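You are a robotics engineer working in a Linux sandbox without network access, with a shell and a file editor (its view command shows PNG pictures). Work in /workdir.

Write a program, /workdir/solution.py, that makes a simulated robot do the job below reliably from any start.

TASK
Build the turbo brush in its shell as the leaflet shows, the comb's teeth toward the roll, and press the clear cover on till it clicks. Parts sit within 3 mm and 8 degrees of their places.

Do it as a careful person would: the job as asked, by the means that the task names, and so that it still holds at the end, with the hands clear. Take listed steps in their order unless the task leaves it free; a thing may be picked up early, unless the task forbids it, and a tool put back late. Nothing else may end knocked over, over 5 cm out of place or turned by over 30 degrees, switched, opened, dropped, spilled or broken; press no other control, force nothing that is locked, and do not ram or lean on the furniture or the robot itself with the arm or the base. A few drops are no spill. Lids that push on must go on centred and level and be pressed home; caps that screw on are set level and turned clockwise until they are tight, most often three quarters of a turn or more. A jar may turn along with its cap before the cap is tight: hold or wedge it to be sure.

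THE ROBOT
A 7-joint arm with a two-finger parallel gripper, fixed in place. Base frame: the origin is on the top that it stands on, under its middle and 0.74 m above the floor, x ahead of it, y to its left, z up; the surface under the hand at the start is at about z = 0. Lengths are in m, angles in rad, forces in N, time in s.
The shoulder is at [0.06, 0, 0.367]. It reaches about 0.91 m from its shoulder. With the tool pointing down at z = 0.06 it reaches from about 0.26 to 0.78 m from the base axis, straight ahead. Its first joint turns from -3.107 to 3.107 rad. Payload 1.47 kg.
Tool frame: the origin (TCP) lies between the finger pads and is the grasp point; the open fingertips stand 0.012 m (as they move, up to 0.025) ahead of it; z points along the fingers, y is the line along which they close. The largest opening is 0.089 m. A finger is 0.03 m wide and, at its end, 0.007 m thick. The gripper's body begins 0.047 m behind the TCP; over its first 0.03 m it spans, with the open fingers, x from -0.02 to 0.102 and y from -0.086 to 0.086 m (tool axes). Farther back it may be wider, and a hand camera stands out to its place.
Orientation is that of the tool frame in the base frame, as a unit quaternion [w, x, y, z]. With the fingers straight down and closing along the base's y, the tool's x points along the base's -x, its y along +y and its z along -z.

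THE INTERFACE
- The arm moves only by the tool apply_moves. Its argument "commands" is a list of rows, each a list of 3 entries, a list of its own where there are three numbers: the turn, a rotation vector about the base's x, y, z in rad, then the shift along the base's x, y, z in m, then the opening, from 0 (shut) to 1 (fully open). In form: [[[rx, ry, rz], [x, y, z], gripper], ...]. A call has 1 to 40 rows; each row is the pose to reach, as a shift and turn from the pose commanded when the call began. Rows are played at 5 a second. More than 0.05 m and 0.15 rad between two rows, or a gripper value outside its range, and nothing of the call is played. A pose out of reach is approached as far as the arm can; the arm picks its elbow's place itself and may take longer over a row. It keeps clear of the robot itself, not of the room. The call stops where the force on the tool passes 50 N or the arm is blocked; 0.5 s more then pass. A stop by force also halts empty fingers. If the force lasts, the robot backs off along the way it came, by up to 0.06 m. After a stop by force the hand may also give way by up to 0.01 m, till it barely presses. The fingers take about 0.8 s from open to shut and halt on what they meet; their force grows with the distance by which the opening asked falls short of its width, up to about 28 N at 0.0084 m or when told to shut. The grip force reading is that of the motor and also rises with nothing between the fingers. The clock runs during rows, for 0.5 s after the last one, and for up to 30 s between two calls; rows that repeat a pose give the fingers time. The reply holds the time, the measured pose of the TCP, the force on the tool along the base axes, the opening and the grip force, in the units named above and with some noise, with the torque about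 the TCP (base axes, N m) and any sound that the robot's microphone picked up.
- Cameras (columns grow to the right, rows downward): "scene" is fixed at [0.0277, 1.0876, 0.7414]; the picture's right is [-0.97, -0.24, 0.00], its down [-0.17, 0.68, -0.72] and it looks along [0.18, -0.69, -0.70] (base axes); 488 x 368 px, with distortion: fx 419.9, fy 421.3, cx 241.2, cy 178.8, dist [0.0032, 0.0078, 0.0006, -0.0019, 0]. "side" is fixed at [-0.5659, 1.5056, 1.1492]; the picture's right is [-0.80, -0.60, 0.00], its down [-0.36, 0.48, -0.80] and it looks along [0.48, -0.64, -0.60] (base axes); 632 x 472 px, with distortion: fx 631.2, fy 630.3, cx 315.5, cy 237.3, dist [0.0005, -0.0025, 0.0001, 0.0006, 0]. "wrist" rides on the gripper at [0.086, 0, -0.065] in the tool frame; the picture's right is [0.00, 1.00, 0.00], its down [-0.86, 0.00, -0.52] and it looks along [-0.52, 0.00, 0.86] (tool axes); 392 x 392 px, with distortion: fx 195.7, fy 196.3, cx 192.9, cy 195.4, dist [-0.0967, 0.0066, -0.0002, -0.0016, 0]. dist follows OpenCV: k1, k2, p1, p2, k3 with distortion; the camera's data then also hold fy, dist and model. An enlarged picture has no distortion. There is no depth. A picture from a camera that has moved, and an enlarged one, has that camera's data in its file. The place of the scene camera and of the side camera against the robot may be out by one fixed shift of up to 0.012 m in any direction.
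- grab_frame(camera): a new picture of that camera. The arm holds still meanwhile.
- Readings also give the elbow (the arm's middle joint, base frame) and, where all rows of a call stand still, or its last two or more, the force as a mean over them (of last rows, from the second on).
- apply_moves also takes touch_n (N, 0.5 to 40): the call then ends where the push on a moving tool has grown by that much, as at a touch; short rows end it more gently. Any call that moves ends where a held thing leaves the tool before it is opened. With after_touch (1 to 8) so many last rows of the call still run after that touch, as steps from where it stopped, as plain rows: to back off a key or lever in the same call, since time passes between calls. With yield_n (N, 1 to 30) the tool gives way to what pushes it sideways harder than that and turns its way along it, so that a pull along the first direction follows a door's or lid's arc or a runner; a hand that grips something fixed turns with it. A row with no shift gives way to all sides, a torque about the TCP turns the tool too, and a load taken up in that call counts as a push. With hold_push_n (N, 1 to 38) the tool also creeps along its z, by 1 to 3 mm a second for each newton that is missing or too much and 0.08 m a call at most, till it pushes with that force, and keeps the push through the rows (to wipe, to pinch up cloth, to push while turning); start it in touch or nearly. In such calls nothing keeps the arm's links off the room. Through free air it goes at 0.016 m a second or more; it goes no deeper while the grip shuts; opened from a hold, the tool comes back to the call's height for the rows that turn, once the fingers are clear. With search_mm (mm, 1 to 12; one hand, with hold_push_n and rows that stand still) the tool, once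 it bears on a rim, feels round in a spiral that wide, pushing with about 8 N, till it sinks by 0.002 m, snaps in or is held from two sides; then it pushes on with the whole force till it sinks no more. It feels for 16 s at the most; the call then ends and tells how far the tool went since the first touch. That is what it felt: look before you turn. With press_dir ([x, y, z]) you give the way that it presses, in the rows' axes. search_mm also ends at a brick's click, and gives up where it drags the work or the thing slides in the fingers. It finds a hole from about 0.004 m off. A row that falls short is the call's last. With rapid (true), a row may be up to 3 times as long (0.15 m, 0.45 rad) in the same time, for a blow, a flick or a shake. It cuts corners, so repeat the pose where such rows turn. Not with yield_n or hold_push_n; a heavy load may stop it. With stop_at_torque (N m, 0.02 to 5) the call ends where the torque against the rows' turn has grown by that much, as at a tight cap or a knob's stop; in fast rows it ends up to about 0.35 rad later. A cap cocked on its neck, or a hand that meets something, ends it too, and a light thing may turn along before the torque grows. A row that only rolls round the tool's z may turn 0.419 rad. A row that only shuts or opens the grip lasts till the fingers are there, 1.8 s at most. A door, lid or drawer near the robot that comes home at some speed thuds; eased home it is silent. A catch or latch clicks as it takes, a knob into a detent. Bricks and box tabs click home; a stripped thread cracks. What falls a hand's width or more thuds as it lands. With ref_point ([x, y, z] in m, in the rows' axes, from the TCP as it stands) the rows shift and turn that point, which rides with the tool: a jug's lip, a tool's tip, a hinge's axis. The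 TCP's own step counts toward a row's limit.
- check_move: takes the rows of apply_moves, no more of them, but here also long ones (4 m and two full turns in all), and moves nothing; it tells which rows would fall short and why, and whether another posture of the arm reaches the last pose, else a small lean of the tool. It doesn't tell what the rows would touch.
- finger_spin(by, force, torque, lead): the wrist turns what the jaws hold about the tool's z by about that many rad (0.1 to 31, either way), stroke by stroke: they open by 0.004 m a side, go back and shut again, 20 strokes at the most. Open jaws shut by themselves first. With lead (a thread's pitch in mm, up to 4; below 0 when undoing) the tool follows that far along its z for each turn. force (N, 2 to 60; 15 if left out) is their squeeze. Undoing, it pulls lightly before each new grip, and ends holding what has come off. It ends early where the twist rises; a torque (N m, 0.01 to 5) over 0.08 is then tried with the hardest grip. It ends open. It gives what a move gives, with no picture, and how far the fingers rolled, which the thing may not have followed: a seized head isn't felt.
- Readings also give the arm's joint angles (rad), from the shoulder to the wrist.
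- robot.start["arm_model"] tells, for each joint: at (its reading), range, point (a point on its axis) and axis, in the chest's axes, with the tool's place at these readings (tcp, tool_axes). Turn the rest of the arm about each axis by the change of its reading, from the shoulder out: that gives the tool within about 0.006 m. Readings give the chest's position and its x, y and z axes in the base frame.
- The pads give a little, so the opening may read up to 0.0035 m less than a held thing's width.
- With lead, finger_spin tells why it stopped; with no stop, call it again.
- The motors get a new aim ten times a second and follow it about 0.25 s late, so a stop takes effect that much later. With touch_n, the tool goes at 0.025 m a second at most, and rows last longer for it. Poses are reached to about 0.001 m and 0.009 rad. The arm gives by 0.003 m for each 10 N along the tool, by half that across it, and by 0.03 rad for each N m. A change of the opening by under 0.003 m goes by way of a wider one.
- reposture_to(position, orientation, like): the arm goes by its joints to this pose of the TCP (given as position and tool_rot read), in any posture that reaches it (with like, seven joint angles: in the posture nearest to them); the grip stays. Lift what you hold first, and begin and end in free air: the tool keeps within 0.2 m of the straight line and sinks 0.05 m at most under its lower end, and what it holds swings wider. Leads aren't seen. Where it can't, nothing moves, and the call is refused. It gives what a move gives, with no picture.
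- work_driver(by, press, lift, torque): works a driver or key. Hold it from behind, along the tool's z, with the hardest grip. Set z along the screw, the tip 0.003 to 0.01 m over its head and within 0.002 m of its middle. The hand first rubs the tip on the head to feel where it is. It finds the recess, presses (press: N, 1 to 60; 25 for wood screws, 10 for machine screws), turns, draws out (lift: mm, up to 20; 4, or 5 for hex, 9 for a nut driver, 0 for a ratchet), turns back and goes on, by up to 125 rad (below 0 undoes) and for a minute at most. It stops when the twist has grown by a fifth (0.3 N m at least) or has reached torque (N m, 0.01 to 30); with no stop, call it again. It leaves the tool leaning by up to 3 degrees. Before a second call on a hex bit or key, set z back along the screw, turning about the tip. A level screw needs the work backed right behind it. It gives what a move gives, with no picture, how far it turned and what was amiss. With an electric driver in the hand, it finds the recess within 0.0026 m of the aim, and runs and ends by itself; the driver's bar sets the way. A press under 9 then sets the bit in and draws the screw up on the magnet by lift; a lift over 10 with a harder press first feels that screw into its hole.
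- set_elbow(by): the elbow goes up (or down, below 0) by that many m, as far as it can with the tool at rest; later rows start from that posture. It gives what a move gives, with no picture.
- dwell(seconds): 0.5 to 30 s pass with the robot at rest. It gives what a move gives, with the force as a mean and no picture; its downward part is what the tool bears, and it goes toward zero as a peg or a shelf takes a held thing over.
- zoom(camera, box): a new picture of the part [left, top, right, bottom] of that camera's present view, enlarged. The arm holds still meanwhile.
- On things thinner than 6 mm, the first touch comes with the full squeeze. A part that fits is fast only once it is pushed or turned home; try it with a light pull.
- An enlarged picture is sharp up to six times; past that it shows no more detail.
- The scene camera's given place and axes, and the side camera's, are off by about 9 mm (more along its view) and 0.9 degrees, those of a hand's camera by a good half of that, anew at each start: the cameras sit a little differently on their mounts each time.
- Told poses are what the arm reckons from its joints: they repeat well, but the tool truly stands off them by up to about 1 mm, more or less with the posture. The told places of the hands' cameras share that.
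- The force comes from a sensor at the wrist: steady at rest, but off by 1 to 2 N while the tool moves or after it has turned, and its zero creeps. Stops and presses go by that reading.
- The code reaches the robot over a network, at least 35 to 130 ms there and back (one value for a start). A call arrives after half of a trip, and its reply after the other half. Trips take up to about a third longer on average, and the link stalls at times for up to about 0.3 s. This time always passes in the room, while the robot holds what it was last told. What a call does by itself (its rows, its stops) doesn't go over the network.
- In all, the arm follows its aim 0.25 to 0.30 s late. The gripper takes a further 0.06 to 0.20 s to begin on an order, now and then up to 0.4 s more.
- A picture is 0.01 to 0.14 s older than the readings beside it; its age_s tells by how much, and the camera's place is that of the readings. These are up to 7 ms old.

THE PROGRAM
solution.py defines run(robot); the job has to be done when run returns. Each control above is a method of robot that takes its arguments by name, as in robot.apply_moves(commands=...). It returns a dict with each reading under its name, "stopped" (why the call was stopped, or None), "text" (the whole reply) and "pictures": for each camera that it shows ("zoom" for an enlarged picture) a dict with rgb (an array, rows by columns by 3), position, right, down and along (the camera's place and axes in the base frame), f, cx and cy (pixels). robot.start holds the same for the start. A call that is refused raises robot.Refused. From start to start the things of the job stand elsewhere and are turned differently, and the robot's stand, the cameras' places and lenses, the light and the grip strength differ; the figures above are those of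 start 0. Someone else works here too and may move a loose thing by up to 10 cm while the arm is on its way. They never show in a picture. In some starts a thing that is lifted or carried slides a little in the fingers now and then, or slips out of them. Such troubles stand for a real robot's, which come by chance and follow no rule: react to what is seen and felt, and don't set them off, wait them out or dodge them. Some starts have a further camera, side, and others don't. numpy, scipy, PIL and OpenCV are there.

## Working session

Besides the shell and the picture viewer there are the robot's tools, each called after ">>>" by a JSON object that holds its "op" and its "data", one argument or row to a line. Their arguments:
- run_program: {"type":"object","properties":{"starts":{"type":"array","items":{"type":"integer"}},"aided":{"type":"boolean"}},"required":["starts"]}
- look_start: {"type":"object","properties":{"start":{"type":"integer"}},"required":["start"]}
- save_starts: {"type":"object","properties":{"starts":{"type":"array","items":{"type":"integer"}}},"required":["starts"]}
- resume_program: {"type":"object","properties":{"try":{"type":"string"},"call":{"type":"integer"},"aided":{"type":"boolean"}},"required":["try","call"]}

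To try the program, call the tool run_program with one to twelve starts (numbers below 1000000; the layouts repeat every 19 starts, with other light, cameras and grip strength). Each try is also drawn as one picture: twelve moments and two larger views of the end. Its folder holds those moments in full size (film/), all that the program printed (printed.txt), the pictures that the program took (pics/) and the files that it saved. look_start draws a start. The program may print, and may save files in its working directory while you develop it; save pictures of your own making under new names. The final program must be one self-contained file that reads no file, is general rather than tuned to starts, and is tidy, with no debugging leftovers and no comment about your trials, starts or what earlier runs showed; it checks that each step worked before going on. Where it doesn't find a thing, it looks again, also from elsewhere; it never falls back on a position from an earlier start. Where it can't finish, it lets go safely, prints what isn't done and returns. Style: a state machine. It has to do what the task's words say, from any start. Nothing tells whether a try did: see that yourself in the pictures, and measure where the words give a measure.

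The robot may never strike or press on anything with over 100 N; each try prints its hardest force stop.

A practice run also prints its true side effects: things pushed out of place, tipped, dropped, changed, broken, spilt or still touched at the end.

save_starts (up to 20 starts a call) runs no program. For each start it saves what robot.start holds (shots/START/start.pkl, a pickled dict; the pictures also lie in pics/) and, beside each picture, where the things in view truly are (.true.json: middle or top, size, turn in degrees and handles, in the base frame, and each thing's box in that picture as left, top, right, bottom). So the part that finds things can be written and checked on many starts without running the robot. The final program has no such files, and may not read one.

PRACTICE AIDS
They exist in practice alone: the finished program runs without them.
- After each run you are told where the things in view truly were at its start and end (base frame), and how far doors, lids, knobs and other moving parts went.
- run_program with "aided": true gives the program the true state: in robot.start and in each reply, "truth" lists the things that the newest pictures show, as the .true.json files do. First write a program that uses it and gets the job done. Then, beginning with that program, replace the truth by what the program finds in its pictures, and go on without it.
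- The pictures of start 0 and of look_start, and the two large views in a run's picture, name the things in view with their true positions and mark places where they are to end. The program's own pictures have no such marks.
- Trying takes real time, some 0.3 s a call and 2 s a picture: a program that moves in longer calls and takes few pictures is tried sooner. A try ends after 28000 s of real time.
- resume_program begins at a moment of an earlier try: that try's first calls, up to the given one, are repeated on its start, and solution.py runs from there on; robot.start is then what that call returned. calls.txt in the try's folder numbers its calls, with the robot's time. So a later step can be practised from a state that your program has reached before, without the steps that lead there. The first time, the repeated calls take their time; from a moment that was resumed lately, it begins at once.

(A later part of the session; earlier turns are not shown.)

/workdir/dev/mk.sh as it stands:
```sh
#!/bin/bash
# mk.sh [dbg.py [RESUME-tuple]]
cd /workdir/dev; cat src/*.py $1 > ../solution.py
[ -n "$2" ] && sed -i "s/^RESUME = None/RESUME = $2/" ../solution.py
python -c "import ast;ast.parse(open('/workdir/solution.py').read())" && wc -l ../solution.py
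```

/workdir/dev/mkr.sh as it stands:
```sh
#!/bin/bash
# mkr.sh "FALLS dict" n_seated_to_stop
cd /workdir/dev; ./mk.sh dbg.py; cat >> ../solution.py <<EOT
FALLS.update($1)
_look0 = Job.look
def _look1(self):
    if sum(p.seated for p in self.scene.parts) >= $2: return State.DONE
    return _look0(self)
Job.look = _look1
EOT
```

```bash
cd /workdir/dev; cat src/00* src/40_arm* src/60_scene*
```

```text
"""Builds the turbo brush in its shell and presses the clear cover on.

Every thing of the job is a model made of convex solids. The hand camera finds each one by its
colours and edges; a planner picks a grip that clears the surroundings both where the part lies and
where it goes. A state machine takes the parts in the leaflet's order and checks each step by touch
and by sight.

Lengths are in mm and poses are 4 x 4 matrices; only the class Arm speaks the robot's units.
"""
import collections
import contextlib
import enum
import functools
import itertools

import cv2
import numpy as np
from scipy.linalg import block_diag
from scipy.ndimage import gaussian_filter1d
from scipy.spatial import ConvexHull, KDTree
from scipy.spatial.distance import cdist
from scipy.spatial.transform import Rotation


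# ---------------------------------------------------------------------------------------------
# The arm
# ---------------------------------------------------------------------------------------------

FULL_GAP = 89.0
POINTING_DOWN = turn('y', 180)


class Setback(Exception):
    """A step did not go as planned."""


class NoWay(Setback):
    """The arm cannot get to a pose."""


class Arm:
    """Kinematics, moves and pictures."""

    def __init__(self, robot):
        self.robot = robot
        model, chest = robot.start['arm_model'], np.array(robot.start['chest position'])
        self.rest, self.axes = np.array(model['at']), unit(np.array(model['axis']))
        self.low, self.high = np.array(model['range']).T
        self.pivots = 1000 * (np.array(model['point']) + chest)
        self.rest_tool = shift(*1000 * (np.array(model['tcp']) + chest))
        self.rest_tool[:3, :3] = Rotation.from_matrix(np.array(model['tool_axes']).T).as_matrix()
        self.reading = robot.dwell(seconds=1.0)
        self.lens = robot.grab_frame(camera='wrist')['pictures']['wrist']
        self.mount = inverse(self.tool) @ told_camera(self.lens)
        self.optics = Optics()
        self.aim, self.opening, self.barred = self.tool, FULL_GAP, []
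        self.latched = False  # whether a catch was heard to take, and not to let go since

    @property
    def tool(self):
        w, x, y, z = self.reading['tool_rot']
        pose = shift(*1000 * np.array(self.reading['position']))
        pose[:3, :3] = Rotation.from_quat([x, y, z, w]).as_matrix()
        return pose

    @property
    def joints(self):
        return np.array(self.reading['joint angles'])

    @property
    def gap(self):
        return 1000 * self.reading['finger_gap']

    def forward(self, joints):
        """The tool's pose, and a point and the direction of each joint's axis."""
        turns = Rotation.from_rotvec(self.axes * (joints - self.rest)[:, None]).as_matrix()
        links = np.tile(np.eye(4), (7, 1, 1))
        links[:, :3, :3], links[:, :3, 3] = turns, self.pivots - np.einsum('nij,nj->ni', turns, self.pivots)
        links = np.array(list(itertools.accumulate(links, np.matmul)))
        pivots = np.einsum('nij,nj->ni', links[:, :3, :3], self.pivots) + links[:, :3, 3]
        return links[-1] @ self.rest_tool, pivots, np.einsum('nij,nj->ni', links[:, :3, :3], self.axes)

    def forearm(self, joints):
        """Points along the middle of the forearm."""
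        return np.linspace(*self.forward(joints)[1][[3, 5]], 6)

    def slack(self, joints):
        """How far the joints are from their limits and from a straight wrist, in rad."""
        return min((joints - self.low).min(), (self.high - joints).min(), abs(joints[5]) + 0.15)

    def solve(self, pose, seed=None, has_room=lambda forearm: True):
        """Joint angles that reach the pose, near the seed or else with room for the forearm; or None."""
        wrist = carry(pose, (0, 0, -270)) - self.pivots[1]
        if np.linalg.norm(wrist) > 721 or any(np.abs((pose - other) * (60, 60, 60, 1)).max() < 8 for other in self.barred):
            return None
        if seed is not None:
            return self._converge(pose, seed, seed[2])
        bearing = np.arctan2(wrist[1], wrist[0])
        side, found = np.copysign(1, (turn('z', -np.degrees(bearing)) @ pose)[1, 2]), []
        for shoulder, roll, pitch in (0.3, 0, 0.9), (0.3, 1.3, 0.9), (1.0, -1.3, -1.0), (0.3, 2.6, 0.9):
            guess = np.array([bearing, shoulder, 0, 2.0, side * roll, pitch, 0])
            spin = self.forward(guess)[0][:3, :3].T @ pose[:3, :3]
            guess[6] = np.arctan2(spin[1, 0] - spin[0, 1], spin[0, 0] + spin[1, 1])
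            joints = self._converge(pose, guess, 0.0, wrap=True)
            if joints is not None and abs(joints[2]) < 0.5 and joints[1] < 1.7 and has_room(self.forearm(joints)):
                found.append(joints)
                if abs(joints[6]) < 2.8 or abs(joints[4]) < 0.8:
                    break
        return max(found, key=self.slack, default=None)

    def _converge(self, pose, joints, swivel, wrap=False):
        joints, last = joints.copy(), np.inf
        for count in range(40):
            tool, pivots, axes = self.forward(joints)
            miss = np.r_[pose[:3, 3] - tool[:3, 3], 300 * Rotation.from_matrix(pose[:3, :3] @ tool[:3, :3].T).as_rotvec()]
            size = np.linalg.norm(miss)
            if size < 0.5:
                return joints
            if count > 6 and size > 0.97 * last:
                return None
            last = size
            rates = np.vstack([np.cross(axes, tool[:3, 3] - pivots).T, 300 * axes.T, [0, 0, 6, 0, 0, 0, 0]])
            step = np.linalg.solve(rates.T @ rates + (2 + size) * np.eye(7), rates.T @ np.r_[miss, 6 * (swivel - joints[2])])
            joints += step * min(1, 0.5 / np.abs(step).max())
            if wrap and count < 6:
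                joints[6] = (joints[6] + np.pi) % (2 * np.pi) - np.pi
            joints = np.clip(joints, self.low + 0.04, self.high - 0.04)
        return None

    def _note(self, reading):
        self.reading = reading
        heard = ' '.join(line for line in reading['text'].splitlines() if line.startswith('heard'))
        if 'snap' in heard or 'pop' in heard:
            self.latched = heard.rfind('snap') > heard.rfind('pop')

    def swing(self, pose, joints=None):
        """A long move by the joints, through free air; tells whether the robot took it on."""
        x, y, z, w = Rotation.from_matrix(pose[:3, :3]).as_quat().tolist()
        posture = {} if joints is None else {'like': joints.tolist()}
        try:
            self._note(self.robot.reposture_to(position=(pose[:3, 3] / 1000).tolist(), orientation=[w, x, y, z], **posture))
        except self.robot.Refused:
            return False
        self.aim = pose
        self._check_arrival(pose)
        return True

    def _check_arrival(self, pose):
        if self.reading['stopped'] or np.linalg.norm(self.tool[:3, 3] - pose[:3, 3]) > 8:
            self.aim = self.tool
            raise Setback(f'the arm did not arrive ({self.reading["stopped"] or "out of reach"})')

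    def _row(self, pose, opening):
        spin = Rotation.from_matrix(pose[:3, :3] @ self.aim[:3, :3].T).as_rotvec()
        return [spin.tolist(), ((pose[:3, 3] - self.aim[:3, 3]) / 1000).tolist(), opening / FULL_GAP]

    def reaches(self, pose):
        """Asks the robot whether it can take the pose, and bars it from all plans if not."""
        refused = 'no clear posture' in self.robot.check_move(commands=[self._row(pose, self.opening)])['text']
        self.barred += [pose] * refused
        return not refused

    def _rows(self, poses, pace):
        """Rows that lead along straight lines through the poses, at pace mm a row."""
        rows, last = [], self.aim
        for pose in poses:
            step = untwist(inverse(last) @ pose)
            count = int(np.ceil(max(np.linalg.norm(step[:3]) / pace, np.linalg.norm(step[3:]) / min(0.12, pace / 60), 1e-3)))
            rows += [self._row(last @ twist(part * step), self.opening) for part in np.arange(1, count + 1) / count]
            last = pose
        return rows

    def move(self, *poses, pace=20.0, **guards):
        """Moves along straight lines; tells whether something stopped the move."""
        rows = self._rows(poses, pace)
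        while len(rows) > 39:
            pace *= 1.3
            rows = self._rows(poses, pace)
        self._note(self.robot.apply_moves(commands=rows + rows[-1:], **guards))
        stopped = bool(self.reading['stopped'])
        self.aim = poses[-1].copy()
        if stopped or guards.get('hold_push_n') or np.linalg.norm(self.tool[:3, 3] - self.aim[:3, 3]) > 4:
            self.aim[:3, 3] = self.tool[:3, 3]
        if np.linalg.norm(untwist(inverse(self.aim) @ self.tool)[3:]) > 0.02:
            self.aim = self.tool
        return stopped

    def follow(self, path, pose):
        """Leads the tool to the pose along a path of joint angles; tells whether the robot took it on."""
        poses = np.array([self.forward(joints)[0] for joints in path[2:-1:2]] + [pose])
        if 'every row is in reach' not in self.robot.check_move(commands=[self._row(step, self.opening) for step in thinned(poses, 40)])['text']:
            return False
        for first in range(0, len(poses), 7):
            self.move(*poses[first:first + 7], pace=40)
            self._check_arrival(poses[first:first + 7][-1])
        return True

    def glide(self, pose, pace=10.0, force=5.0, short=3.0):
        """A straight move that should meet nothing, and may end only so many mm short."""
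        self.move(pose, pace=pace, touch_n=force)
        if np.linalg.norm(self.tool[:3, 3] - pose[:3, 3]) > short:
            raise Setback(f'the hand fell short ({self.reading["stopped"] or "out of reach"})')

    def push(self, force, **search):
        """Presses straight down with that force."""
        self.move(*[self.aim] * 10, hold_push_n=force, press_dir=[0, 0, -1], **search)

    def set_gap(self, opening):
        self.opening = float(np.clip(opening, 0, FULL_GAP))
        self._note(self.robot.apply_moves(commands=[[[0, 0, 0], [0, 0, 0], self.opening / FULL_GAP]] * 2))

    def wait(self):
        self._note(self.robot.dwell(seconds=0.5))

    def pixels(self, points):
        """Where the hand camera's plain picture shows the points."""
        local = carry(inverse(self.tool @ self.mount @ self.optics.error), points)
        flat = np.clip(local[:, :2] / np.maximum(local[:, 2:], 1), -1.3, 1.3)
        square = (flat ** 2).sum(1, keepdims=True)
        flat = flat * (1 + self.lens['dist'][0] * square + self.lens['dist'][1] * square ** 2)
        return flat * [self.lens['f'], self.lens['fy']] + [self.lens['cx'], self.lens['cy']]

    def _zoom(self, middle, side):
        size = self.lens['rgb'].shape[0]
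        side = int(np.clip(side, size / 6, size))
        left, top = (int(corner) for corner in np.clip(np.array(middle) - side / 2, 0, size - side))
        return self.robot.zoom(camera='wrist', box=[left, top, left + side, top + side])['pictures']['zoom']

    def _view(self, picture):
        """What shows through a narrow slit between the fingers is of no use, so such fingers count as shut."""
        hand = Body(hand_model(round(self.gap) if self.gap > 5 else 0), np.eye(4), held=True)
        return View(picture, self.optics, told_camera(picture) @ inverse(self.mount), hand)

    def picture_of(self, points, margin=1.1):
        """An enlarged picture of the hand camera that just holds the points."""
        self.wait()
        pixels = np.clip(self.pixels(points), 0, self.lens['rgb'].shape[0])
        return self._view(self._zoom((pixels.min(0) + pixels.max(0)) / 2, margin * np.ptp(pixels, axis=0).max()))

    def panorama(self):
        """All that the hand camera sees beyond the fingers, in more detail than one picture holds."""
        self.wait()
        size = self.lens['rgb'].shape[0]
        return self._view(stitch([self._zoom((u * size, v * size), 0.358 * size) for v in (0.179, 0.472) for u in (0.179, 0.5, 0.821)]))


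# ---------------------------------------------------------------------------------------------
# The table: what stands on it, where to look from, and how to get there
# ---------------------------------------------------------------------------------------------

TRAVEL_HEIGHT = 70.0
SIGHT = 20.0  # the hand camera sees past the fingers at this angle to them
CONVINCING = 0.45
TABLE_GRID = box(range(-450, 451, 10), range(-270, 221, 10), [0])


class Scene:
    def __init__(self, arm):
        self.arm, self.parts = arm, make_parts()
        self.large = [Body(STAND, np.eye(4))]
        self.shell, self.boards, self.panoramas, self.clutter = None, [], [], None

    def small(self, but=None):
        """The bodies that lie on the table."""
        bodies = [self.shell, *self.boards] + [part.body for part in self.parts if part is not but]
        return [body for body in bodies if body and not body.held]

    def others(self, but=None):
        return self.small(but) + self.large[:1]

    def site(self, part, pose, landmark=None):
        return Site(self.arm, part, pose, self.small(part), self.large, landmark)

    def seat(self, part):
        return self.shell.pose @ part.seat

    def goal(self, part):
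        """The pose in which the part is let go."""
        return shift(z=part.release) @ self.seat(part)

    def is_on_shell(self, body):
        return bool(np.all(np.abs(carry(inverse(self.shell.pose), body.middle)[:2]) < 95))

    def outline_of_hand(self):
        """Points of the hand and of what it holds, in the tool frame."""
        loads = [part.body.corners for part in self.parts if part.body and part.body.held]
        return np.vstack([hand_points(np.eye(4), self.arm.gap), *loads])

    def travel(self, pose, joints):
        """Takes the tool to the pose. If the robot won't swing that way, the tool goes between two
        places with more room, at last in a posture of the robot's own choice."""
        arm = self.arm
        if self._swing(pose, joints):
            return
        arm.glide(self._doorway(arm.aim, arm.joints)[0], short=90)
        door, there = self._doorway(pose, joints)
        open_line = is_clear(np.linspace(arm.tool[:3, 3], door[:3, 3], 20), self.large, 90)
        if not (self._swing(door, there) or open_line and arm.swing(door)):
            arm.barred.append(pose)
            raise NoWay('there is no free way for the arm')
        arm.glide(pose)

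    def _doorway(self, pose, joints):
        """A pose and joint angles with more room, a straight stretch higher up and nearer to the middle of the reach."""
        radial = (pose[:3, 3] - self.arm.pivots[1]) * (1, 1, 0)
        outward = unit(radial) * np.clip(480 - np.linalg.norm(radial), -90, 90)
        upward = (0, 0, np.clip(250 - pose[2, 3], 0, 90))
        for step in outward + upward, upward, outward:
            door = shift(*step) @ pose
            there = self.arm.solve(door, joints)
            if there is not None and self._is_free(self._steps(joints, there)):
                return door, there
        return pose, joints

    def _swing(self, pose, joints):
        """Swings the arm to the pose, well over the table and wide of the large things; tells whether it got there."""
        arm = self.arm
        for share in (0, 0.06, 0.13, 0.25, 0.5, 1):
            ends = [arm.joints, joints]
            tucked = [angles + share * ([angles[0], -0.2, 0, 2.0, angles[4], 1.0 * np.sign(angles[5]), angles[6]] - angles)
                      for angles in ends]
            stages = [ends[0], *tucked[:2 * bool(share)], ends[1]]
            if self._is_free(np.vstack([self._steps(*leg) for leg in zip(stages, stages[1:])])):
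                stops = [stop for leg in zip(stages, stages[1:]) for stop in self._stops(*leg)]
                poses = [arm.forward(stop)[0] for stop in stops[:-1]] + [pose]
                if all(arm.swing(there, stop) or arm.follow(self._steps(arm.joints, stop), there) for there, stop in zip(poses, stops)):
                    return True
                if share > 0.1:
                    break
        return False

    @staticmethod
    def _steps(start, end):
        return np.linspace(start, end, int(np.abs(end - start).max() / 0.06) + 3)

    def _is_free(self, path):
        outline = self.outline_of_hand()
        points = np.array([carry(self.arm.forward(joints)[0], outline) for joints in path])
        forearm = np.array([self.arm.forearm(joints) for joints in path])
        heights = points[..., 2].min(1) - TRAVEL_HEIGHT
        rooms = [body.distance(cloud.reshape(-1, 3)).reshape(len(path), -1).min(1) - margin
                 for body in self.large for cloud, margin in ((points, 20), (forearm, 60))]
        return all(room.min() > min(0, room[0] - 1, room[-1] - 1) for room in [heights, *rooms])

    def _stops(self, start, end):
        """Cuts a swing into pieces that stay near their straight lines, as the robot demands."""
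        track = np.array([self.arm.forward(joints)[0][:3, 3] for joints in self._steps(start, end)])
        bulge = np.linalg.norm(track - np.linspace(track[0], track[-1], len(track)), axis=1).max()
        if bulge < 140 and track[:, 2].min() > track[[0, -1], 2].min() - 30:
            return [end]
        return self._stops(start, (start + end) / 2) + self._stops((start + end) / 2, end)

    def view_pose(self, target, distance, yaw, slant):
        """The tool's pose from which the camera looks at the target, slant degrees off straight down."""
        pose = turn('z', yaw) @ turn('y', SIGHT - slant) @ POINTING_DOWN
        pose[:3, 3] = target - carry(pose, self.arm.mount[:3, 3] + carry(turn('y', -SIGHT), (0, 0, distance)))
        return pose

    def look_at(self, target, distance, used, slant=25, yaws=range(0, 360, 30)):
        """Takes the camera to where it sees the target, if it can from another side than those used, and notes that side."""
        options = []
        for yaw, steeper, farther in itertools.product(yaws, (0, 17), (0, 70)):
            pose = self.view_pose(target, distance + farther, yaw, slant + steeper)
            eye, hand = carry(pose, self.arm.mount[:3, 3]), hand_points(pose, self.arm.gap)
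            sameness = sum(max(0, 100 - abs((yaw - other + 180) % 360 - 180)) for other in used)
            in_sight = is_clear(np.linspace(eye, target, 30), [body for body in self.large if body.model is not ROOM], 0)
            if in_sight and hand[:, 2].min() > CARRY_HEIGHT and is_clear(hand, self.large, 25):
                options.append((sameness / 15 + steeper / 10 + farther / 40, yaw, pose))
        reachable = []
        for cost, yaw, pose in sorted(options, key=lambda option: option[0]):
            joints = self.arm.solve(pose, has_room=lambda forearm: is_clear(forearm, self.large, 60)) if len(reachable) < 8 else None
            if joints is not None:
                effort = 0.4 * np.abs(joints - self.arm.joints).max() + 5 * max(0, 0.3 - self.arm.slack(joints))
                reachable.append((cost + effort, yaw, pose, joints))
        for _, yaw, pose, joints in sorted(reachable, key=lambda option: option[0]):
            with contextlib.suppress(NoWay):
                self.travel(pose, joints)
                used.append(yaw)
                return True
        return False

    def pictures_of(self, points, distances, used):
        """Pictures of the points, from a new side at each of the distances."""
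        middle = (points.min(0) + points.max(0)) / 2
        return [self.arm.picture_of(points) for distance in distances if self.look_at(middle, distance, used)]

    def pictures_of_shell(self):
        views = self.pictures_of(carry(self.shell.pose, SHELL.corners), (230, 230, 230), [])
        self.register(views)
        return views

    def register(self, views):
        """Corrects the places of the pictures by what they show of the shell."""
        for view in views:
            back = inverse(drift_of(self.shell, view, self.others()))
            view.told, view.tool = back @ view.told, back @ view.tool

    def find_large_things(self):
        """The leaflet leans behind the shell, before the wall."""
        guesses = [Body(LEAFLET, self.shell.pose @ shift(x, y)) for x in range(-80, 81, 4) for y in range(304, 337, 4)]
        leaflet = max(guesses, key=lambda guess: edge_support(guess, self.panoramas))
        refine([leaflet], self.panoramas, [], 8, ON_LEVEL)
        self.large[1:] = [leaflet, Body(ROOM, self.shell.pose)]

    def find_small_things(self):
        """Searches the panoramas for the parts that aren't in place yet, and for the boards that they come on."""
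        loose = [part for part in self.parts if not part.seated]
        self.boards = []
        for part in loose:
            part.body = None
        for part in sorted(loose, key=lambda part: ['green', 'orange', 'red', 'purple', 'grey', 'brass'].index(part.model.main_colour)):
            hiding = self.large[:2] + [other.body for other in self.parts if other.body]
            body, score = search(part.model, part.rests, self.panoramas, self.shell.middle, 520, hiding + [self.shell], hiding)
            part.body = body if score > 0.25 else None
        first, second = self.parts[:2]
        if first in loose and second in loose and second.body and (not first.body or self.is_on_shell(second.body)):
            first.body, second.body = second.body, first.body
        for model in COMB_BOARD, AXLE_BOARD:
            known = self.large[:2] + self.small()
            body, score = search(model, [np.eye(4)], self.panoramas, self.shell.middle, 520, known, known, level=True)
            self.boards += [body] * (score > 0.35)
        self.find_clutter()

    def find_clutter(self):
        """Notes the points of the table that aren't seen to be bare, although none of the parts lies there."""
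        spots = carry(self.shell.pose, TABLE_GRID)
        bare, seen = np.zeros(len(spots)), np.full(len(spots), 0.2)
        for view in self.panoramas:
            visible = view.sees(spots, self.large[:1])
            bare += visible * sample(view.colours['table'], view.project(spots[None])[0])[0] / 255
            seen += visible
        clear_of_parts = np.min([part.body.distance(spots + (0, 0, 5)) for part in self.parts if part.body], axis=0, initial=99) > 20
        self.clutter = np.vstack([spots[(bare / seen < 0.35) & clear_of_parts], self.shell.middle])

    def bare_spots(self, part):
        """Three poses on the table, well inside its edges, where there is room for the part and the arm reaches it well."""
        spots = carry(self.shell.pose, TABLE_GRID)
        bodies = self.small(part) + self.large
        room = np.min([KDTree(self.clutter).query(spots)[0]] + [body.distance(spots + (0, 0, 5)) for body in bodies], axis=0)
        elbow_room = np.min([body.distance(spots + (0, 0, 80)) for body in self.large], axis=0)
        room = np.minimum(room - 0.8 * part.model.radius, elbow_room - 80)
        inside = np.all(np.abs(TABLE_GRID[:, :2]) < (390, 215), axis=1)
        awkward = np.abs(np.linalg.norm(spots[:, :2] - self.arm.pivots[1, :2], axis=1) - 530)
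        merit = np.minimum(room, 70) / 20 - 10 * (room < 10) + np.minimum(elbow_room, 250) / 200 + 5 * inside - (awkward / 130) ** 2
        for _ in range(3):
            best = spots[np.argmax(merit)]
            merit -= 4 * (np.linalg.norm(spots - best, axis=1) < 110)
            yield shift(*best) @ turn('z', np.degrees(np.arctan2(*(best - self.arm.pivots[1])[1::-1])))

    def table_sites(self, part, rests):
        """For each bare spot, a list of sites with the part in one of these poses, turned this way and that; but not as it lies now."""
        def is_new(pose):
            distance, angle = part.model.apart(pose, part.body.pose)
            return part.body.held or distance > 40 or angle > 25

        spots = ([spot @ turn('z', yaw) @ rest for rest in rests for yaw in (45, 135, 225, 315)] for spot in self.bare_spots(part))
        return [[self.site(part, pose) for pose in poses if is_new(pose)] for poses in spots]

    def stops(self, part):
        """Lists of sites where the part can wait for another grip. The comb may also wait flat with its
        edges free: on the holders of its board, on the forks of the turbine or on the cover's handle."""
        lists, cover = self.table_sites(part, part.stable), self.parts[-1].body
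        if part.model is not COMB:
            return lists
        props = [(board, shift(z=23.5)) for board in self.boards if board.model is COMB_BOARD] + [(self.shell, shift(-11.4, 11, 43.5))]
        flat = [turn('z', yaw) @ turn('x', face) @ shift(z=-15) for yaw in (0, 180) for face in (90, -90)]
        sites = [self.site(part, prop.pose @ top @ pose, prop) for prop, top in props for pose in flat]
        sites += [self.site(part, cover.pose @ shift(0, -4, 58) @ turn('z', yaw) @ on_table(COMB, pose), cover)
                  for yaw in (90, 45, 135, 0) for pose in flat if cover]
        return [sites + lists[0]]

    def dumps(self, part, *poses):
        """Sites in the open for a part that stays about as it is in one of the poses."""
        return sum(self.table_sites(part, [*poses, *part.stable]), [])

    def slides(self, part):
        """A few sites with more room to which the part can be drawn along the ground, the best first."""
        points, others = carry(part.body.pose, thinned(part.model.cloud, 200)), self.small(part)
        cloud = np.vstack([carry(body.pose, body.model.cloud) for body in others] + [self.clutter + (0, 0, 5)])
        obstacles = KDTree(cloud[cloud[:, 2] > points[:, 2].min() + 2, :2])

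        def overlap(step):
            return max(0, -min(body.distance(points + step).min() for body in others))

        def merit(step):
            room = obstacles.query((points + step)[:, :2])[0].min()
            elbow_room = min(body.distance(points[::20] + step + (0, 0, 80)).min() for body in self.large)
            overreach = np.linalg.norm((part.body.middle + step - self.arm.pivots[1])[:2]) - 650
            return min(room, 25) + min(elbow_room, 100) / 3 - max(overreach, 0) / 3 - np.linalg.norm(step) / 15

        most, found = overlap(np.zeros(3)) + 0.7, []
        for direction in range(0, 360, 20):
            steps = [carry(turn('z', direction), (length, 0, 0)) for length in range(4, 81, 4)]
            found.append(max(itertools.takewhile(lambda step: overlap(step) < most, steps), key=merit, default=np.zeros(3)))
        found = [step for step in found if merit(step) > merit(np.zeros(3)) + 3]
        return [self.site(part, shift(*step) @ part.body.pose) for step in sorted(found, key=merit)[:-5:-1]]
```

```bash
cd /workdir/dev; cat dbg.py; cat src/50_plan*
```

```text
# ------------------------------------------------------------------ dev only
import time as _time, pickle as _pickle, traceback as _tb, builtins as _bi, sys as _sys, os as _os
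np.set_printoptions(suppress=True, precision=2, linewidth=220)
_J = [None]; _PANS = [None]; _N = [0]; _T0 = _time.time(); _F = [None]
DROPS = {}; FALLS = {}
def _rel(pose):
    sh = _J[0].scene.shell
    p = pose if sh is None else inverse(sh.pose) @ pose
    return untwist(p) * [1, 1, 1, 57.3, 57.3, 57.3]
def _log(*a):
    for f in _F: _bi.print(f'[{_N[0]} t{_J[0].arm.reading["time"]:.0f} r{_time.time()-_T0:.0f}]', *a, file=f, flush=True)
def print(*a):
    _log('!!', *a, _S[:] or ''); _S.clear(); _Q.append(f'{_N[0]} {str(a[0])[:44]}')
_Q = []
class _Robot:
    def __init__(s, r): s._r = r; s.start = r.start; s.Refused = r.Refused; s.truth = None
    def __getattr__(s, name):
        f = getattr(s._r, name)
        def g(**k):
            _N[0] += 1
            try: r = f(**k)
            except s.Refused as e:
                _log('    refused', name, str(e)[:200], _J[0].arm.joints, np.array(k.get('like', 0)), _J[0].arm.tool[:3, 3].round(), 1e3 * np.array(k.get('position', 0))); raise
            if name == 'check_move' and len(k['commands']) > 1: _log('    follow', r['text'][:150].replace('\n', ' '))
            if 'truth' in r: s.truth = r['truth']
            if name in ('apply_moves', 'reposture_to') and _J[0] and (VERBOSE or r['stopped'] or 'heard' in r['text']):
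                sh = _J[0].scene.shell; P = np.eye(4) if sh is None else inverse(sh.pose)
                _log('   ', name[:5], {a: b for a, b in k.items() if a not in ('commands', 'position', 'orientation', 'like', 'press_dir')}, carry(P, 1e3 * np.array(r['position'])), 'F', P[:3, :3] @ r['force'], 'T', P[:3, :3] @ r['wrist_torque'], round(r['finger_gap'] * 1e3, 1), (r['stopped'] or '')[:70], [l for l in r['text'].splitlines() if l.startswith('heard')] or '')
            return r
        return g
VERBOSE = False
def _wrap_state(name):
    f = getattr(Job, name)
    def g(self):
        global VERBOSE
        VERBOSE = name in _VERB
        if name in ('look', 'survey', 'plan'): _pickle.dump(_snapshot(self), open(f'job{_N[0]}.pkl', 'wb'))
        p = self.part; t0 = _time.process_time()
        if name == 'set_down' and DROPS.get(p.name) is not None:
            off = DROPS.pop(p.name); _log('practice drop', off); sh = self.scene.shell.pose
            self.arm.move(shift(z=40) @ self.arm.aim, shift(*sh[:3, :3] @ off[:3]) @ shift(z=40) @ self.arm.aim @ turn('x', (*off, 0, 0)[3]) @ turn('y', (*off, 0, 0)[4]))
            self.arm.set_gap(self.arm.gap + 25); self.arm.set_gap(0)
        if name == 'carry' and FALLS.get(p.name) and self.to_seat:
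            FALLS[p.name] -= 1; rng = np.random.default_rng(int(abs(self.arm.tool[0, 3]) * 100) + _N[0])
            step = (self.move.site.stance(self.move.grip.shut).loaded.hover - self.arm.tool)[:3, 3] * (1, 1, 0) * rng.uniform(0.05, 1) + np.r_[rng.normal(0, 10, 2), rng.uniform(0, 25)]
            self.arm.move(shift(*step) @ self.arm.aim @ turn('x', rng.normal(0, 10)) @ turn('y', rng.normal(0, 6)), touch_n=10)
            _log('practice drop at', _rel(self.arm.tool @ p.body.pose).round()); self.arm.set_gap(self.arm.gap + 12); self.arm.set_gap(0)
        try: r = f(self)
        except Setback:
            _S.append(f'gap {self.arm.gap:.1f} q {self.arm.joints}'); raise
        extra = ''
        if name == 'calibrate': extra = f'shell {untwist(self.scene.shell.pose)*[1,1,1,57.3,57.3,57.3]} err {untwist(self.arm.optics.error)*[1,1,1,1e3,1e3,1e3]} '
        if name in ('survey', 'calibrate'): extra += ' '.join(f'{q.name[-5:]} {_rel(q.body.pose)[:3].round() if q.body else None}' for q in self.scene.parts if not q.seated) + f' boards {[_rel(b.pose)[:2].round() for b in self.scene.boards]}'
        if name == 'look' and p.body: extra = f'{_rel(p.body.pose)} off seat {np.round(p.model.apart(p.body.pose, self.scene.seat(p)), 1)}'
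        if name in ('review', 'inspect'): extra = ' '.join(str(np.round(q.model.apart(q.body.pose, self.scene.seat(q)), 1)) + '-+'[q.seated] for q in self.scene.parts[:-1] if q.body)
        if name == 'pick': extra = f'gap {self.arm.gap:.1f}'
        if name == 'plan' and self.move and r in (State.PICK, State.DRAG):
            m = self.move; extra = f'cost {m.cost:.1f} w {m.grip.width:.1f}{" rough" * m.grip.rough} seat {self.to_seat} grip {untwist(m.grip.pose)[:3]} lean {np.degrees(np.arccos(-0.99999*m.pick.tool[2,2])):.0f} {np.degrees(np.arccos(-0.99999*m.site.stance(m.grip.shut).tool[2,2])):.0f} to {_rel(m.site.pose)[:3].round()}'
        _log(name.upper(), p.name[-12:] if p else '', extra, _S[:] or '', '->', r.name, f'cpu {_time.process_time()-t0:.0f}'); _S.clear()
        return r
    setattr(Job, name, g)
_VERB = ('set_down', 'press', 'drag'); _S = []
def _snapshot(j):
    return dict(pans=_PANS[0], mount=j.arm.mount, err=j.arm.optics.error, table=j.arm.optics.table, shell=j.scene.shell.pose, large=[b.pose for b in j.scene.large], boards=[(b.model is COMB_BOARD, b.pose) for b in j.scene.boards], parts=[(p.seated, p.body and p.body.pose) for p in j.scene.parts], shunned=list(j.shunned))
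for _s in State:
    if _s is not State.DONE: _wrap_state(_s.name.lower())
_K = [0]
def _overlay(tag, view, bodies, others=()):
    k = 2 if view.size[0] < 600 else 1
    im = cv2.resize((255 * (view.image[..., ::-1] / 255) ** 0.7).astype(np.uint8), None, fx=k, fy=k, interpolation=cv2.INTER_CUBIC)
    for n, b in enumerate(bodies):
        for u, v in (view.edges_of(b, [o for o in [*bodies, *others] if o is not b])[1] + 0.5) * k - 0.5:
            cv2.circle(im, (int(u * 16), int(v * 16)), 14, [(0, 0, 255), (0, 255, 0), (255, 0, 255), (0, 255, 255), (255, 255, 0)][n % 5], -1, cv2.LINE_AA, 4)
    _K[0] += 1; cv2.imwrite(f'o{_N[0]:03d}_{_K[0]}_{tag}.jpg', im)
_like = likeness; _depth = [0]
def _top(f, tag):
    def g(*a, **k):
        _depth[0] += 1
        try: r = f(*a, **k)
        finally: _depth[0] -= 1
        if not _depth[0]:
            body, sc, views = (r[0], r[1], a[2]) if tag == 'search' else (r, _like(r, a[2], a[3]), a[2]) if tag == 'locate' else (a[0], r, a[1])
            if tag == 'like' and _sys._getframe(1).f_code.co_name == 'look': return r
            _S.append(f'{tag[:3]} {sc:.2f}')
            if body and views and views[0].size[0] < 600:
                for v in views: _overlay(tag, v, [body])
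        return r
    return g
likeness, search, locate = _top(likeness, 'like'), _top(search, 'search'), _top(locate, 'locate')
_lih = Job.look_in_hand
def _lih2(self):
    before = self.part.body.pose; _last = []
    po = self.arm.picture_of
    self.arm.picture_of = lambda *a: (_last.append(po(*a)), _last[-1])[1]
    try: return _lih(self)
    finally:
        del self.arm.picture_of
        b = self.part.body
        _S.append(f'hand {_es(b, _last, self.scene.others()):.2f} {(untwist(inverse(PADS) @ b.pose @ inverse(before) @ PADS) * [1,1,1,57.3,57.3,57.3]).round(1)}')
        _overlay('hand', _last[0], [b], self.scene.others())
_es = edge_support
def _es2(body, views, others=()):
    r = _es(body, views, others)
    if _sys._getframe(1).f_code.co_name == 'pick': _S.append(f'edge {r:.2f}'); _overlay('pick', views[0], [body], others)
    return r
edge_support = _es2
Job.look_in_hand = _lih2
_dof = drift_of
def drift_of(landmark, view, others):
    r = _dof(landmark, view, others)
    _S.append(f'drift {carry(r, landmark.middle) - landmark.middle} {_es(Body(landmark.model, r @ landmark.pose), [view], [o for o in others if o is not landmark]):.2f}')
    return r
_fst = Scene.find_small_things
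def _fst2(self):
    _fst(self)
    _PANS[0] = f'/workdir/dev/pans/{_os.getpid()}_{int(_time.time()*1000)}.pkl'
    _pickle.dump([(v.told, v.focal, v.middle, v.image.astype(np.uint8), v.tool) for v in self.panoramas], open(_PANS[0], 'wb'))
    for v in self.panoramas: _overlay('survey', v, self.small() + self.large[1:2])
Scene.find_small_things = _fst2
RESUME = None
def run(robot):
    r = _Robot(robot)
    _F[:] = [open('log.txt', 'w')]
    if RESUME:
        import glob
        d = glob.glob(f'/workdir/runs/{RESUME[0]}*')[0]
        r.start = _pickle.load(open(d + '/start.pkl', 'rb'))
    else:
        _pickle.dump({k: robot.start[k] for k in ('arm_model', 'chest position')}, open('start.pkl', 'wb'))
    j = Job(r); _J[0] = j
    if RESUME:
        z = _pickle.load(open(f'{d}/job{RESUME[1]}.pkl', 'rb')); sc = j.scene; _N[0] += RESUME[1]
        _pickle.dump(r.start, open('start.pkl', 'wb'))
        j.arm.optics.error, j.arm.optics.table, j.arm.mount = z['err'], z['table'], z['mount']; j.arm.opening = j.arm.gap
        sc.shell = Body(SHELL_ON_BOARD, z['shell']); sc.large = [Body(m, p) for m, p in zip((STAND, LEAFLET, ROOM), z['large'])]
        sc.boards = [Body(COMB_BOARD if c else AXLE_BOARD, p) for c, p in z['boards']]
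        for q, (st, pose) in zip(sc.parts, z['parts']): q.seated, q.body = st, None if pose is None else Body(q.model, pose)
        for told, focal, middle, rgb, tool in _pickle.load(open(z['pans'], 'rb')):
            v = View(dict(rgb=rgb, f=focal, cx=middle[0], cy=middle[1], position=told[:3, 3] / 1e3, right=told[:3, 0], down=told[:3, 1], along=told[:3, 2]), j.arm.optics, tool, Body(hand_model(89), np.eye(4), True))
            sc.panoramas.append(v)
        _PANS[0] = z['pans']; sc.find_clutter()
        j.find_shell = lambda: State[RESUME[2]] if len(RESUME) > 2 else State.LOOK
    try: j.run()
    except Exception:
        _log(_tb.format_exc()); raise
    _bi.print(len(_Q) - 1, 'setbacks;', _Q[-1])


# ---------------------------------------------------------------------------------------------
# The parts, and the ways to grip and move them
# ---------------------------------------------------------------------------------------------

CARRY_HEIGHT = 85.0
STEEPEST_LEAN = 64.0

Stance = collections.namedtuple('Stance', 'cost place tool opening empty loaded')
Stance.__doc__ = "How the hand stands at a part: both poses, the opening, and the ways in with an empty and a loaded hand."
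Way = collections.namedtuple('Way', 'hover joints near')
Way.__doc__ = "The tool's pose and the joint angles at carrying height, and the pose from which the last stretch begins."
Move = collections.namedtuple('Move', 'cost grip pick site')


class Grip:
    """The tool's pose in a part's frame, the part's width there, and how poor a hold that is.

    For a shallow grip the fingers feel some mm further for the ground. One that is set on askew
    becomes another grip as the fingers shut. A rough one only serves to lift the part out of a
    tight place: it is not known how the part will sit in it."""

    def __init__(self, pose, width, cost=0.0, feel=0.0, becomes=None, rough=False):
        self.pose, self.width, self.cost, self.feel, self.shut, self.rough = pose, width, cost, feel, becomes or self, rough

    def fits(self, gap):
        return (1.5 if self.rough else 0.88 * self.shut.width - 1.5) < gap < self.width + 1.5


def grips(frame, width, depths, leans=range(-50, 51, 10), cost=0.0, asides=(0, 6, -6, 11, -11, 13.5, -13.5), feel=0.0):
    """Grips that come down the frame's z and close along its y. The fingertips go one of the depths past its origin, best the first."""
    return [Grip(frame @ turn('y', 180 + lean) @ turn('z', flip) @ shift(aside, 0, depth - finger_reach(width)), width,
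                 cost + (aside / 13) ** 2 + 1.5 * abs(1 - depth / depths[0]), feel)
            for lean, flip, aside, depth in itertools.product(leans, (0, 180), asides, depths)]


def askew(grip, angle, depth):
    """The grip turned about the edge of a plate that reaches depth between the fingers."""
    edge = shift(z=finger_reach(grip.width) - depth)
    width = grip.width / np.cos(np.radians(angle)) + depth * np.tan(np.radians(abs(angle)))
    tool = grip.pose @ edge @ turn('x', angle) @ shift(0, np.sign(angle) * (width - grip.width) / 2) @ inverse(edge)
    return Grip(tool, width, grip.cost + 1 + (angle / 20) ** 2, becomes=grip)


def comb_grips():
    """By its top edge, straight or askew; or, if it lies flat, across its height."""
    found = [grip for x in (0, -18, 18, -32, 32) for grip in grips(shift(x, 0, 26.7), 3, (4, 5, 2.5), cost=abs(x) / 25)]
    for x in (0, -18, 18):
        straight = grips(shift(x, 0, 26.7), 3, (4, 2.5), range(-20, 21, 10), abs(x) / 25, [0])
        found += [askew(grip, side * angle, 6) for grip in straight for side in (1, -1) for angle in (10, 20, 28, 36)]
    for x, face, tilt in itertools.product((0, -15, 15, -28, 28), (90, -90), (0, 15, -15)):
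        frame = shift(x, 0, 15) @ turn('x', face + tilt) @ shift(z=1.5 - 15 * np.sin(np.radians(abs(tilt))))
        for leans, asides in ([0], [0]), ((15, -15, 30, -30), (13.5, -13.5)):
            found += grips(frame, 30.2, (4, 2.3, 1.2), leans, 2 + abs(x) / 25 + abs(tilt) / 30, asides, feel=2.0)
    return found


def rough_grips(body):
    """Grips from any side on which the pads meet the body about squarely."""
    found, cloud = [], carry(body.pose, thinned(body.model.cloud, 600))
    leans = [np.eye(4)] + [turn('z', side) @ turn('y', lean) @ turn('z', -side) for lean in (20, 40) for side in range(0, 360, 45)]
    for lean, yaw in itertools.product(leans, range(0, 360, 15)):
        axes = lean @ turn('z', yaw) @ POINTING_DOWN
        points = cloud @ axes[:3, :3]
        for aside, depth in itertools.product((0, -0.5, 0.5, -0.9, 0.9), (2.2, 4, 7, 12, 19, 27)):
            x = points[:, 0].mean() + aside * (np.ptp(points[:, 0]) / 2 + 5)
            slab = points[np.abs(points[:, 0] - x) < 15.5]
            tip = slab[:, 2].min(initial=np.inf) + depth
            between, well_in = slab[slab[:, 2] < tip], slab[(slab[:, 2] < tip - 1.2) & (np.abs(slab[:, 0] - x) < 11.5)]
            if len(well_in) < 8 or not np.ptp(between[:, 1]) - 0.7 < np.ptp(well_in[:, 1]) < 70:
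                continue
            low, high = between[:, 1].min(), between[:, 1].max()
            across = between[between[:, 1] > high - 1].mean(0) - between[between[:, 1] < low + 1].mean(0)
            skew = np.hypot(across[0], across[2]) / max(across[1], 1)
            if skew < 0.6:
                tool = axes @ shift(x, (low + high) / 2, tip - finger_reach(high - low))
                found.append(Grip(inverse(body.pose) @ tool, high - low, 4 * skew + 2 * aside ** 2 + 12 / depth, 1.5, rough=True))
    return found


def presses(body):
    """Ways to hold the shut fingertips just over the body's top."""
    top = inverse(body.pose) @ shift(*body.middle[:2], body.corners[:, 2].max())
    return [grip for yaw in range(0, 180, 30) for grip in grips(top @ turn('z', yaw), 0, [-2.5], range(-60, 61, 20))]


def on_table(model, pose):
    """The pose, moved so that the model touches the table with its middle over the origin."""
    x, y, _ = carry(pose, model.centre)
    return shift(-x, -y, -carry(pose, model.corners)[:, 2].min()) @ pose


def rested(body):
    """The body as it was seen; but one that lies on the table touches it exactly, a block with a whole face."""
    pose, axis = body.pose, np.abs(body.pose[2, :3]).argmax()
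    if body.corners[:, 2].min() > 2:
        return body
    if body.model is BLOCK and abs(pose[2, axis]) > 0.996:
        pose = twist(np.r_[0, 0, 0, np.cross(pose[2, axis] * pose[:3, axis], (0, 0, 1))]) @ pose
    return Body(body.model, shift(*body.middle[:2]) @ on_table(body.model, pose))


class Part:
    """A part of the brush and, once it has been seen, its body.

    seat is its pose in the shell's frame; it is let go as much as release above it. rests are the
    ways in which it may lie about; the first few, as many as steady, will do to put it down."""

    def __init__(self, name, model, seat, rests, steady, holds, release=0.0):
        self.name, self.model, self.seat, self.rests, self.release = name, model, seat, rests, release
        self.stable = [on_table(model, rest) for rest in rests[:steady]]
        self.grips = holds
        self.body, self.seated = None, False


def make_parts():
    """The parts in the leaflet's order."""
    def tilts(*angles):
        return [turn('y', angle) for angle in angles]

    across, around, flat, round_ = turn('z', 90), range(-180, 180, 15), (5, 7, 4, 2.5), (7, 10, 5, 4, 2.5)
    block = [grip for closing, width, cost in ((across, 8, 0.0), (np.eye(4), 16, 0.3)) for height in (21.5, 17, 10, 4)
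             for grip in grips(shift(z=height) @ closing, width, flat, around, cost)]
    block_rests = tilts(0, 90) + [turn('x', 90), turn('x', 180)]
    return [
        Part('first bearing block', BLOCK, shift(-67.3, -46, 13), block_rests, 3, block),
        Part('second bearing block', BLOCK, shift(67.3, -46, 13), block_rests, 3, block),
        Part('comb', COMB, shift(0, -69, 13), [turn('x', angle) for angle in (0, 90, -75, 45, -35)], 1, comb_grips()),
        Part('brush roll', ROLL, shift(0, -46, 28), tilts(0), 1,
             [grip for x in (0, -25, 30) for grip in grips(shift(x), 32, round_, cost=abs(x) / 25)], release=7.5),
        Part('gear', GEAR, shift(-56.25, -16, 35.7), tilts(0, 30, 56, 90), 1,
             grips(shift(z=14) @ across, 8, flat, [0]) + grips(np.eye(4), 37.6, round_, cost=1.0)),
        Part('turbine', TURBINE, shift(-16.35, 11, 35.7), tilts(0, -17, 60, -60), 1, grips(shift(16.3), 42.9, round_)),
        Part('hose neck', NECK, shift(0, 72.6, 35.5) @ across, tilts(2.8, 90, -90), 1,
             grips(np.eye(4), 35, round_) + grips(shift(z=13) @ across, 66, flat, [0], cost=1.5)),
        Part('cover', COVER, shift(0, -14, 21), tilts(0), 1,
             grips(shift(0, -4, 52) @ across, 13.6, flat) + grips(shift(0, -3.4, 52), 41, flat, cost=1.0))]


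def is_clear(points, bodies, margin):
    return all(body.distance(points).min() > margin for body in bodies)


def hand_points(tool, gap):
    hand = hand_model(round(gap))
    return carry(tool, np.vstack([hand.corners, thinned(hand.cloud, 300)]))


def lean_cost(cosines):
    """What it costs to lean the tool so far from straight down."""
    leans = np.degrees(np.arccos(np.clip(cosines, -1, 1)))
    return np.where(leans < STEEPEST_LEAN, (leans / 40) ** 2, np.inf)


class Site:
    """A pose of a part among the other things, where the hand may take it or leave it. landmark is the body that it rests in."""

    def __init__(self, arm, part, pose, small, large, landmark=None):
        self.arm, self.part, self.pose, self.large, self.landmark = arm, part, pose, large, landmark
        middle = carry(pose, part.model.centre)
        self.beside = [body for body in small if body.distance(middle[None])[0] < part.model.radius + 30]
        cloud = np.vstack([carry(body.pose, body.model.cloud) for body in small])
        away = np.linalg.norm(cloud - middle, axis=1) - part.model.radius
        self.cloud = np.vstack([cloud[away < 30], cloud[(away >= 30) & (away < 200)][::7]])
        self.sparse, self.own = thinned(cloud, 2000), thinned(part.model.cloud, 1000)
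        self.places = pose[None] if part.model is COMB else pose @ part.model.alike
        self.downs = -self.places[:, 2, :3]
        self.stances, self.out_of_reach = {}, set()

    def least_costs(self, holds):
        return lean_cost((np.array([grip.pose[:3, 2] for grip in holds]) @ self.downs.T).max(1))

    def clearance(self, tool, gap):
        """How near the hand comes to the table and the small things, up to 5 mm."""
        hand = hand_model(round(gap))
        corners = carry(tool, hand.corners)
        least = min([5.0, corners[:, 2].min()] + [body.distance(corners[hand.corners[:, 2] > 0]).min() for body in self.beside])
        if least < -3:
            return least
        near = carry(inverse(tool), self.cloud[self.cloud @ tool[:3, 2] < tool[:3, 3] @ tool[:3, 2] + finger_reach(gap) + 5])
        back = np.maximum(-near[:, 2], 0)
        near = near[(np.abs(near[:, 1]) < gap / 2 + 20 + back) & (np.abs(near[:, 0]) < np.where(back < 40, 21, 110))]
        return hand.distance(near).min(initial=least)

    def stance(self, grip, margin=0.4):
        """The best stance for this grip that clears everything by the margin, or None."""
        if (grip, margin) not in self.stances:
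            costs, best = lean_cost(self.downs @ grip.pose[:3, 2]), None
            for index in np.argsort(costs):
                bound = best.cost - 0.05 if best else np.inf
                if costs[index] < bound:
                    best = self._try(grip, self.places[index], costs[index], bound, margin) or best
            self.stances[grip, margin] = best
        return self.stances[grip, margin]

    def _try(self, grip, place, cost, bound, margin):
        tool = place @ grip.pose
        posture = (np.round(tool[:3, :3], 2) + 0).tobytes(), (np.round(tool[:3, 3] / 20) + 0).tobytes()
        if posture in self.out_of_reach:
            return None
        shut = self.clearance(tool, grip.width)
        if shut < margin or margin > 0 and not self._spares_part(grip):
            return None
        rooms = {play: min(shut, self.clearance(tool, grip.width + 2 * play)) for play in (5.5, 3.5, 2)}
        play = max(rooms, key=lambda play: min(play, 1.5 * (rooms[play] - margin) + 0.6) + play / 100)
        opening = grip.width + 2 * play
        room = min(rooms[play], *(self.clearance(shift(z=up) @ tool, grip.width) for up in (6, 14)),
                   self.clearance(tool @ shift(z=-12), opening))
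        cost += 0.5 * max(0, 3 - room) + 0.1 * (5.5 - play)
        if room < margin or cost >= bound or not is_clear(hand_points(tool, opening), self.large, 5 + 2 * margin):
            return None
        joints = self.arm.solve(tool, has_room=self._has_room)
        if joints is None:
            self.out_of_reach.add(posture)
            return None
        load = carry(inverse(grip.shut.pose), thinned(self.own, 150))
        empty = self._way(tool @ shift(z=-30), joints, opening, load[:0], margin)
        loaded = empty and self._way(shift(z=25) @ tool, joints, grip.width, load, margin)
        if not loaded:
            return None
        postures = joints, empty.joints, loaded.joints
        cost += 2 * max(0, 0.35 - min(map(self.arm.slack, postures))) + 0.4 * max(0, np.ptp(postures, axis=0).max() - 0.7)
        cost += 0.15 * max(0, 25 - min(self.large[0].distance(hand_points(pose, opening)).min() for pose in (tool, loaded.hover)))
        return Stance(cost, place, tool, opening, empty, loaded) if cost < bound else None

    def _has_room(self, forearm):
        return forearm[:, 2].min() > 75 and is_clear(forearm, self.large, 45) and cdist(forearm, self.sparse).min() > 80

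    def _spares_part(self, grip):
        """Whether the hand gets to this grip without running into the part itself."""
        hand = hand_model(round(grip.width + 2))
        return (hand.distance(carry(inverse(grip.pose), self.own)).min() > 0
                and self.part.model.distance(carry(grip.pose @ shift(z=1.5), hand.corners)).min() > 0)

    def _way(self, near, joints, gap, load, margin):
        """A free way from carrying height to a pose near the part: straight down, or else along the fingers."""
        points = np.vstack([hand_points(np.eye(4), gap), load])
        rise = max(CARRY_HEIGHT - carry(near, points)[:, 2].min(), 15)
        for back in np.array([0, 0, 1.0]), near[:3, 2] / near[2, 2]:
            poses = [shift(*part * rise * back) @ near for part in (0, 0.2, 0.5, 1)]
            if all(is_clear(carry(pose, points), self.large, 5 + 2 * margin) and self.clearance(pose, gap) > margin
                   and (not len(load) or pose is poses[0] or is_clear(carry(pose, load), self.beside, margin)) for pose in poses):
                there = self.arm.solve(poses[-1], joints)
                if there is not None:
                    return Way(poses[-1], there, near)
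        return None


def best_move(start, end, holds, bound=np.inf, shunned=()):
    """A cheap way under bound to take a part from one site to another in one of these grips, or None."""
    best, at_end = None, np.array([grip.cost for grip in holds]) + end.least_costs([grip.shut for grip in holds])
    least = at_end + start.least_costs(holds)
    for index in np.argsort(least):
        grip = holds[index]
        if least[index] >= bound:
            break
        pick = start.stance(grip)
        if pick and pick.cost + at_end[index] < bound and not any(
                np.abs(untwist(inverse(tool) @ pick.tool) / (12, 12, 2, 0.1, 0.1, 0.1)).max() < 1 for tool in shunned):
            place = end.stance(grip.shut)
            if place and grip.cost + pick.cost + place.cost < bound:
                best = Move(grip.cost + pick.cost + place.cost, grip, pick, end)
                bound = 0.94 * best.cost - 0.1
    return best


def route(start, goal, stops, most_stops, bound=np.inf, shunned=()):
    """The first move of a cheap way to the goal, and what the whole way costs. At a stop the grip is changed."""
    move = best_move(start, goal, start.part.grips, bound, shunned)
    cost = move.cost if move else bound
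    for stop in stops if most_stops and not (move and cost < 7) else ():
        first = stop is not start and best_move(start, stop, start.part.grips, 0.85 * cost - 1, shunned)
        if first:
            onward, rest = route(stop, goal, stops, most_stops - 1, 0.85 * cost - 1 - first.cost, shunned)
            if onward:
                move, cost = first, first.cost + 1 + rest
    return move, cost
```

```bash
cd /workdir/dev; ./mkr.sh "{'cover':2,'comb':1}" 9
```

```text
2023 ../solution.py
```

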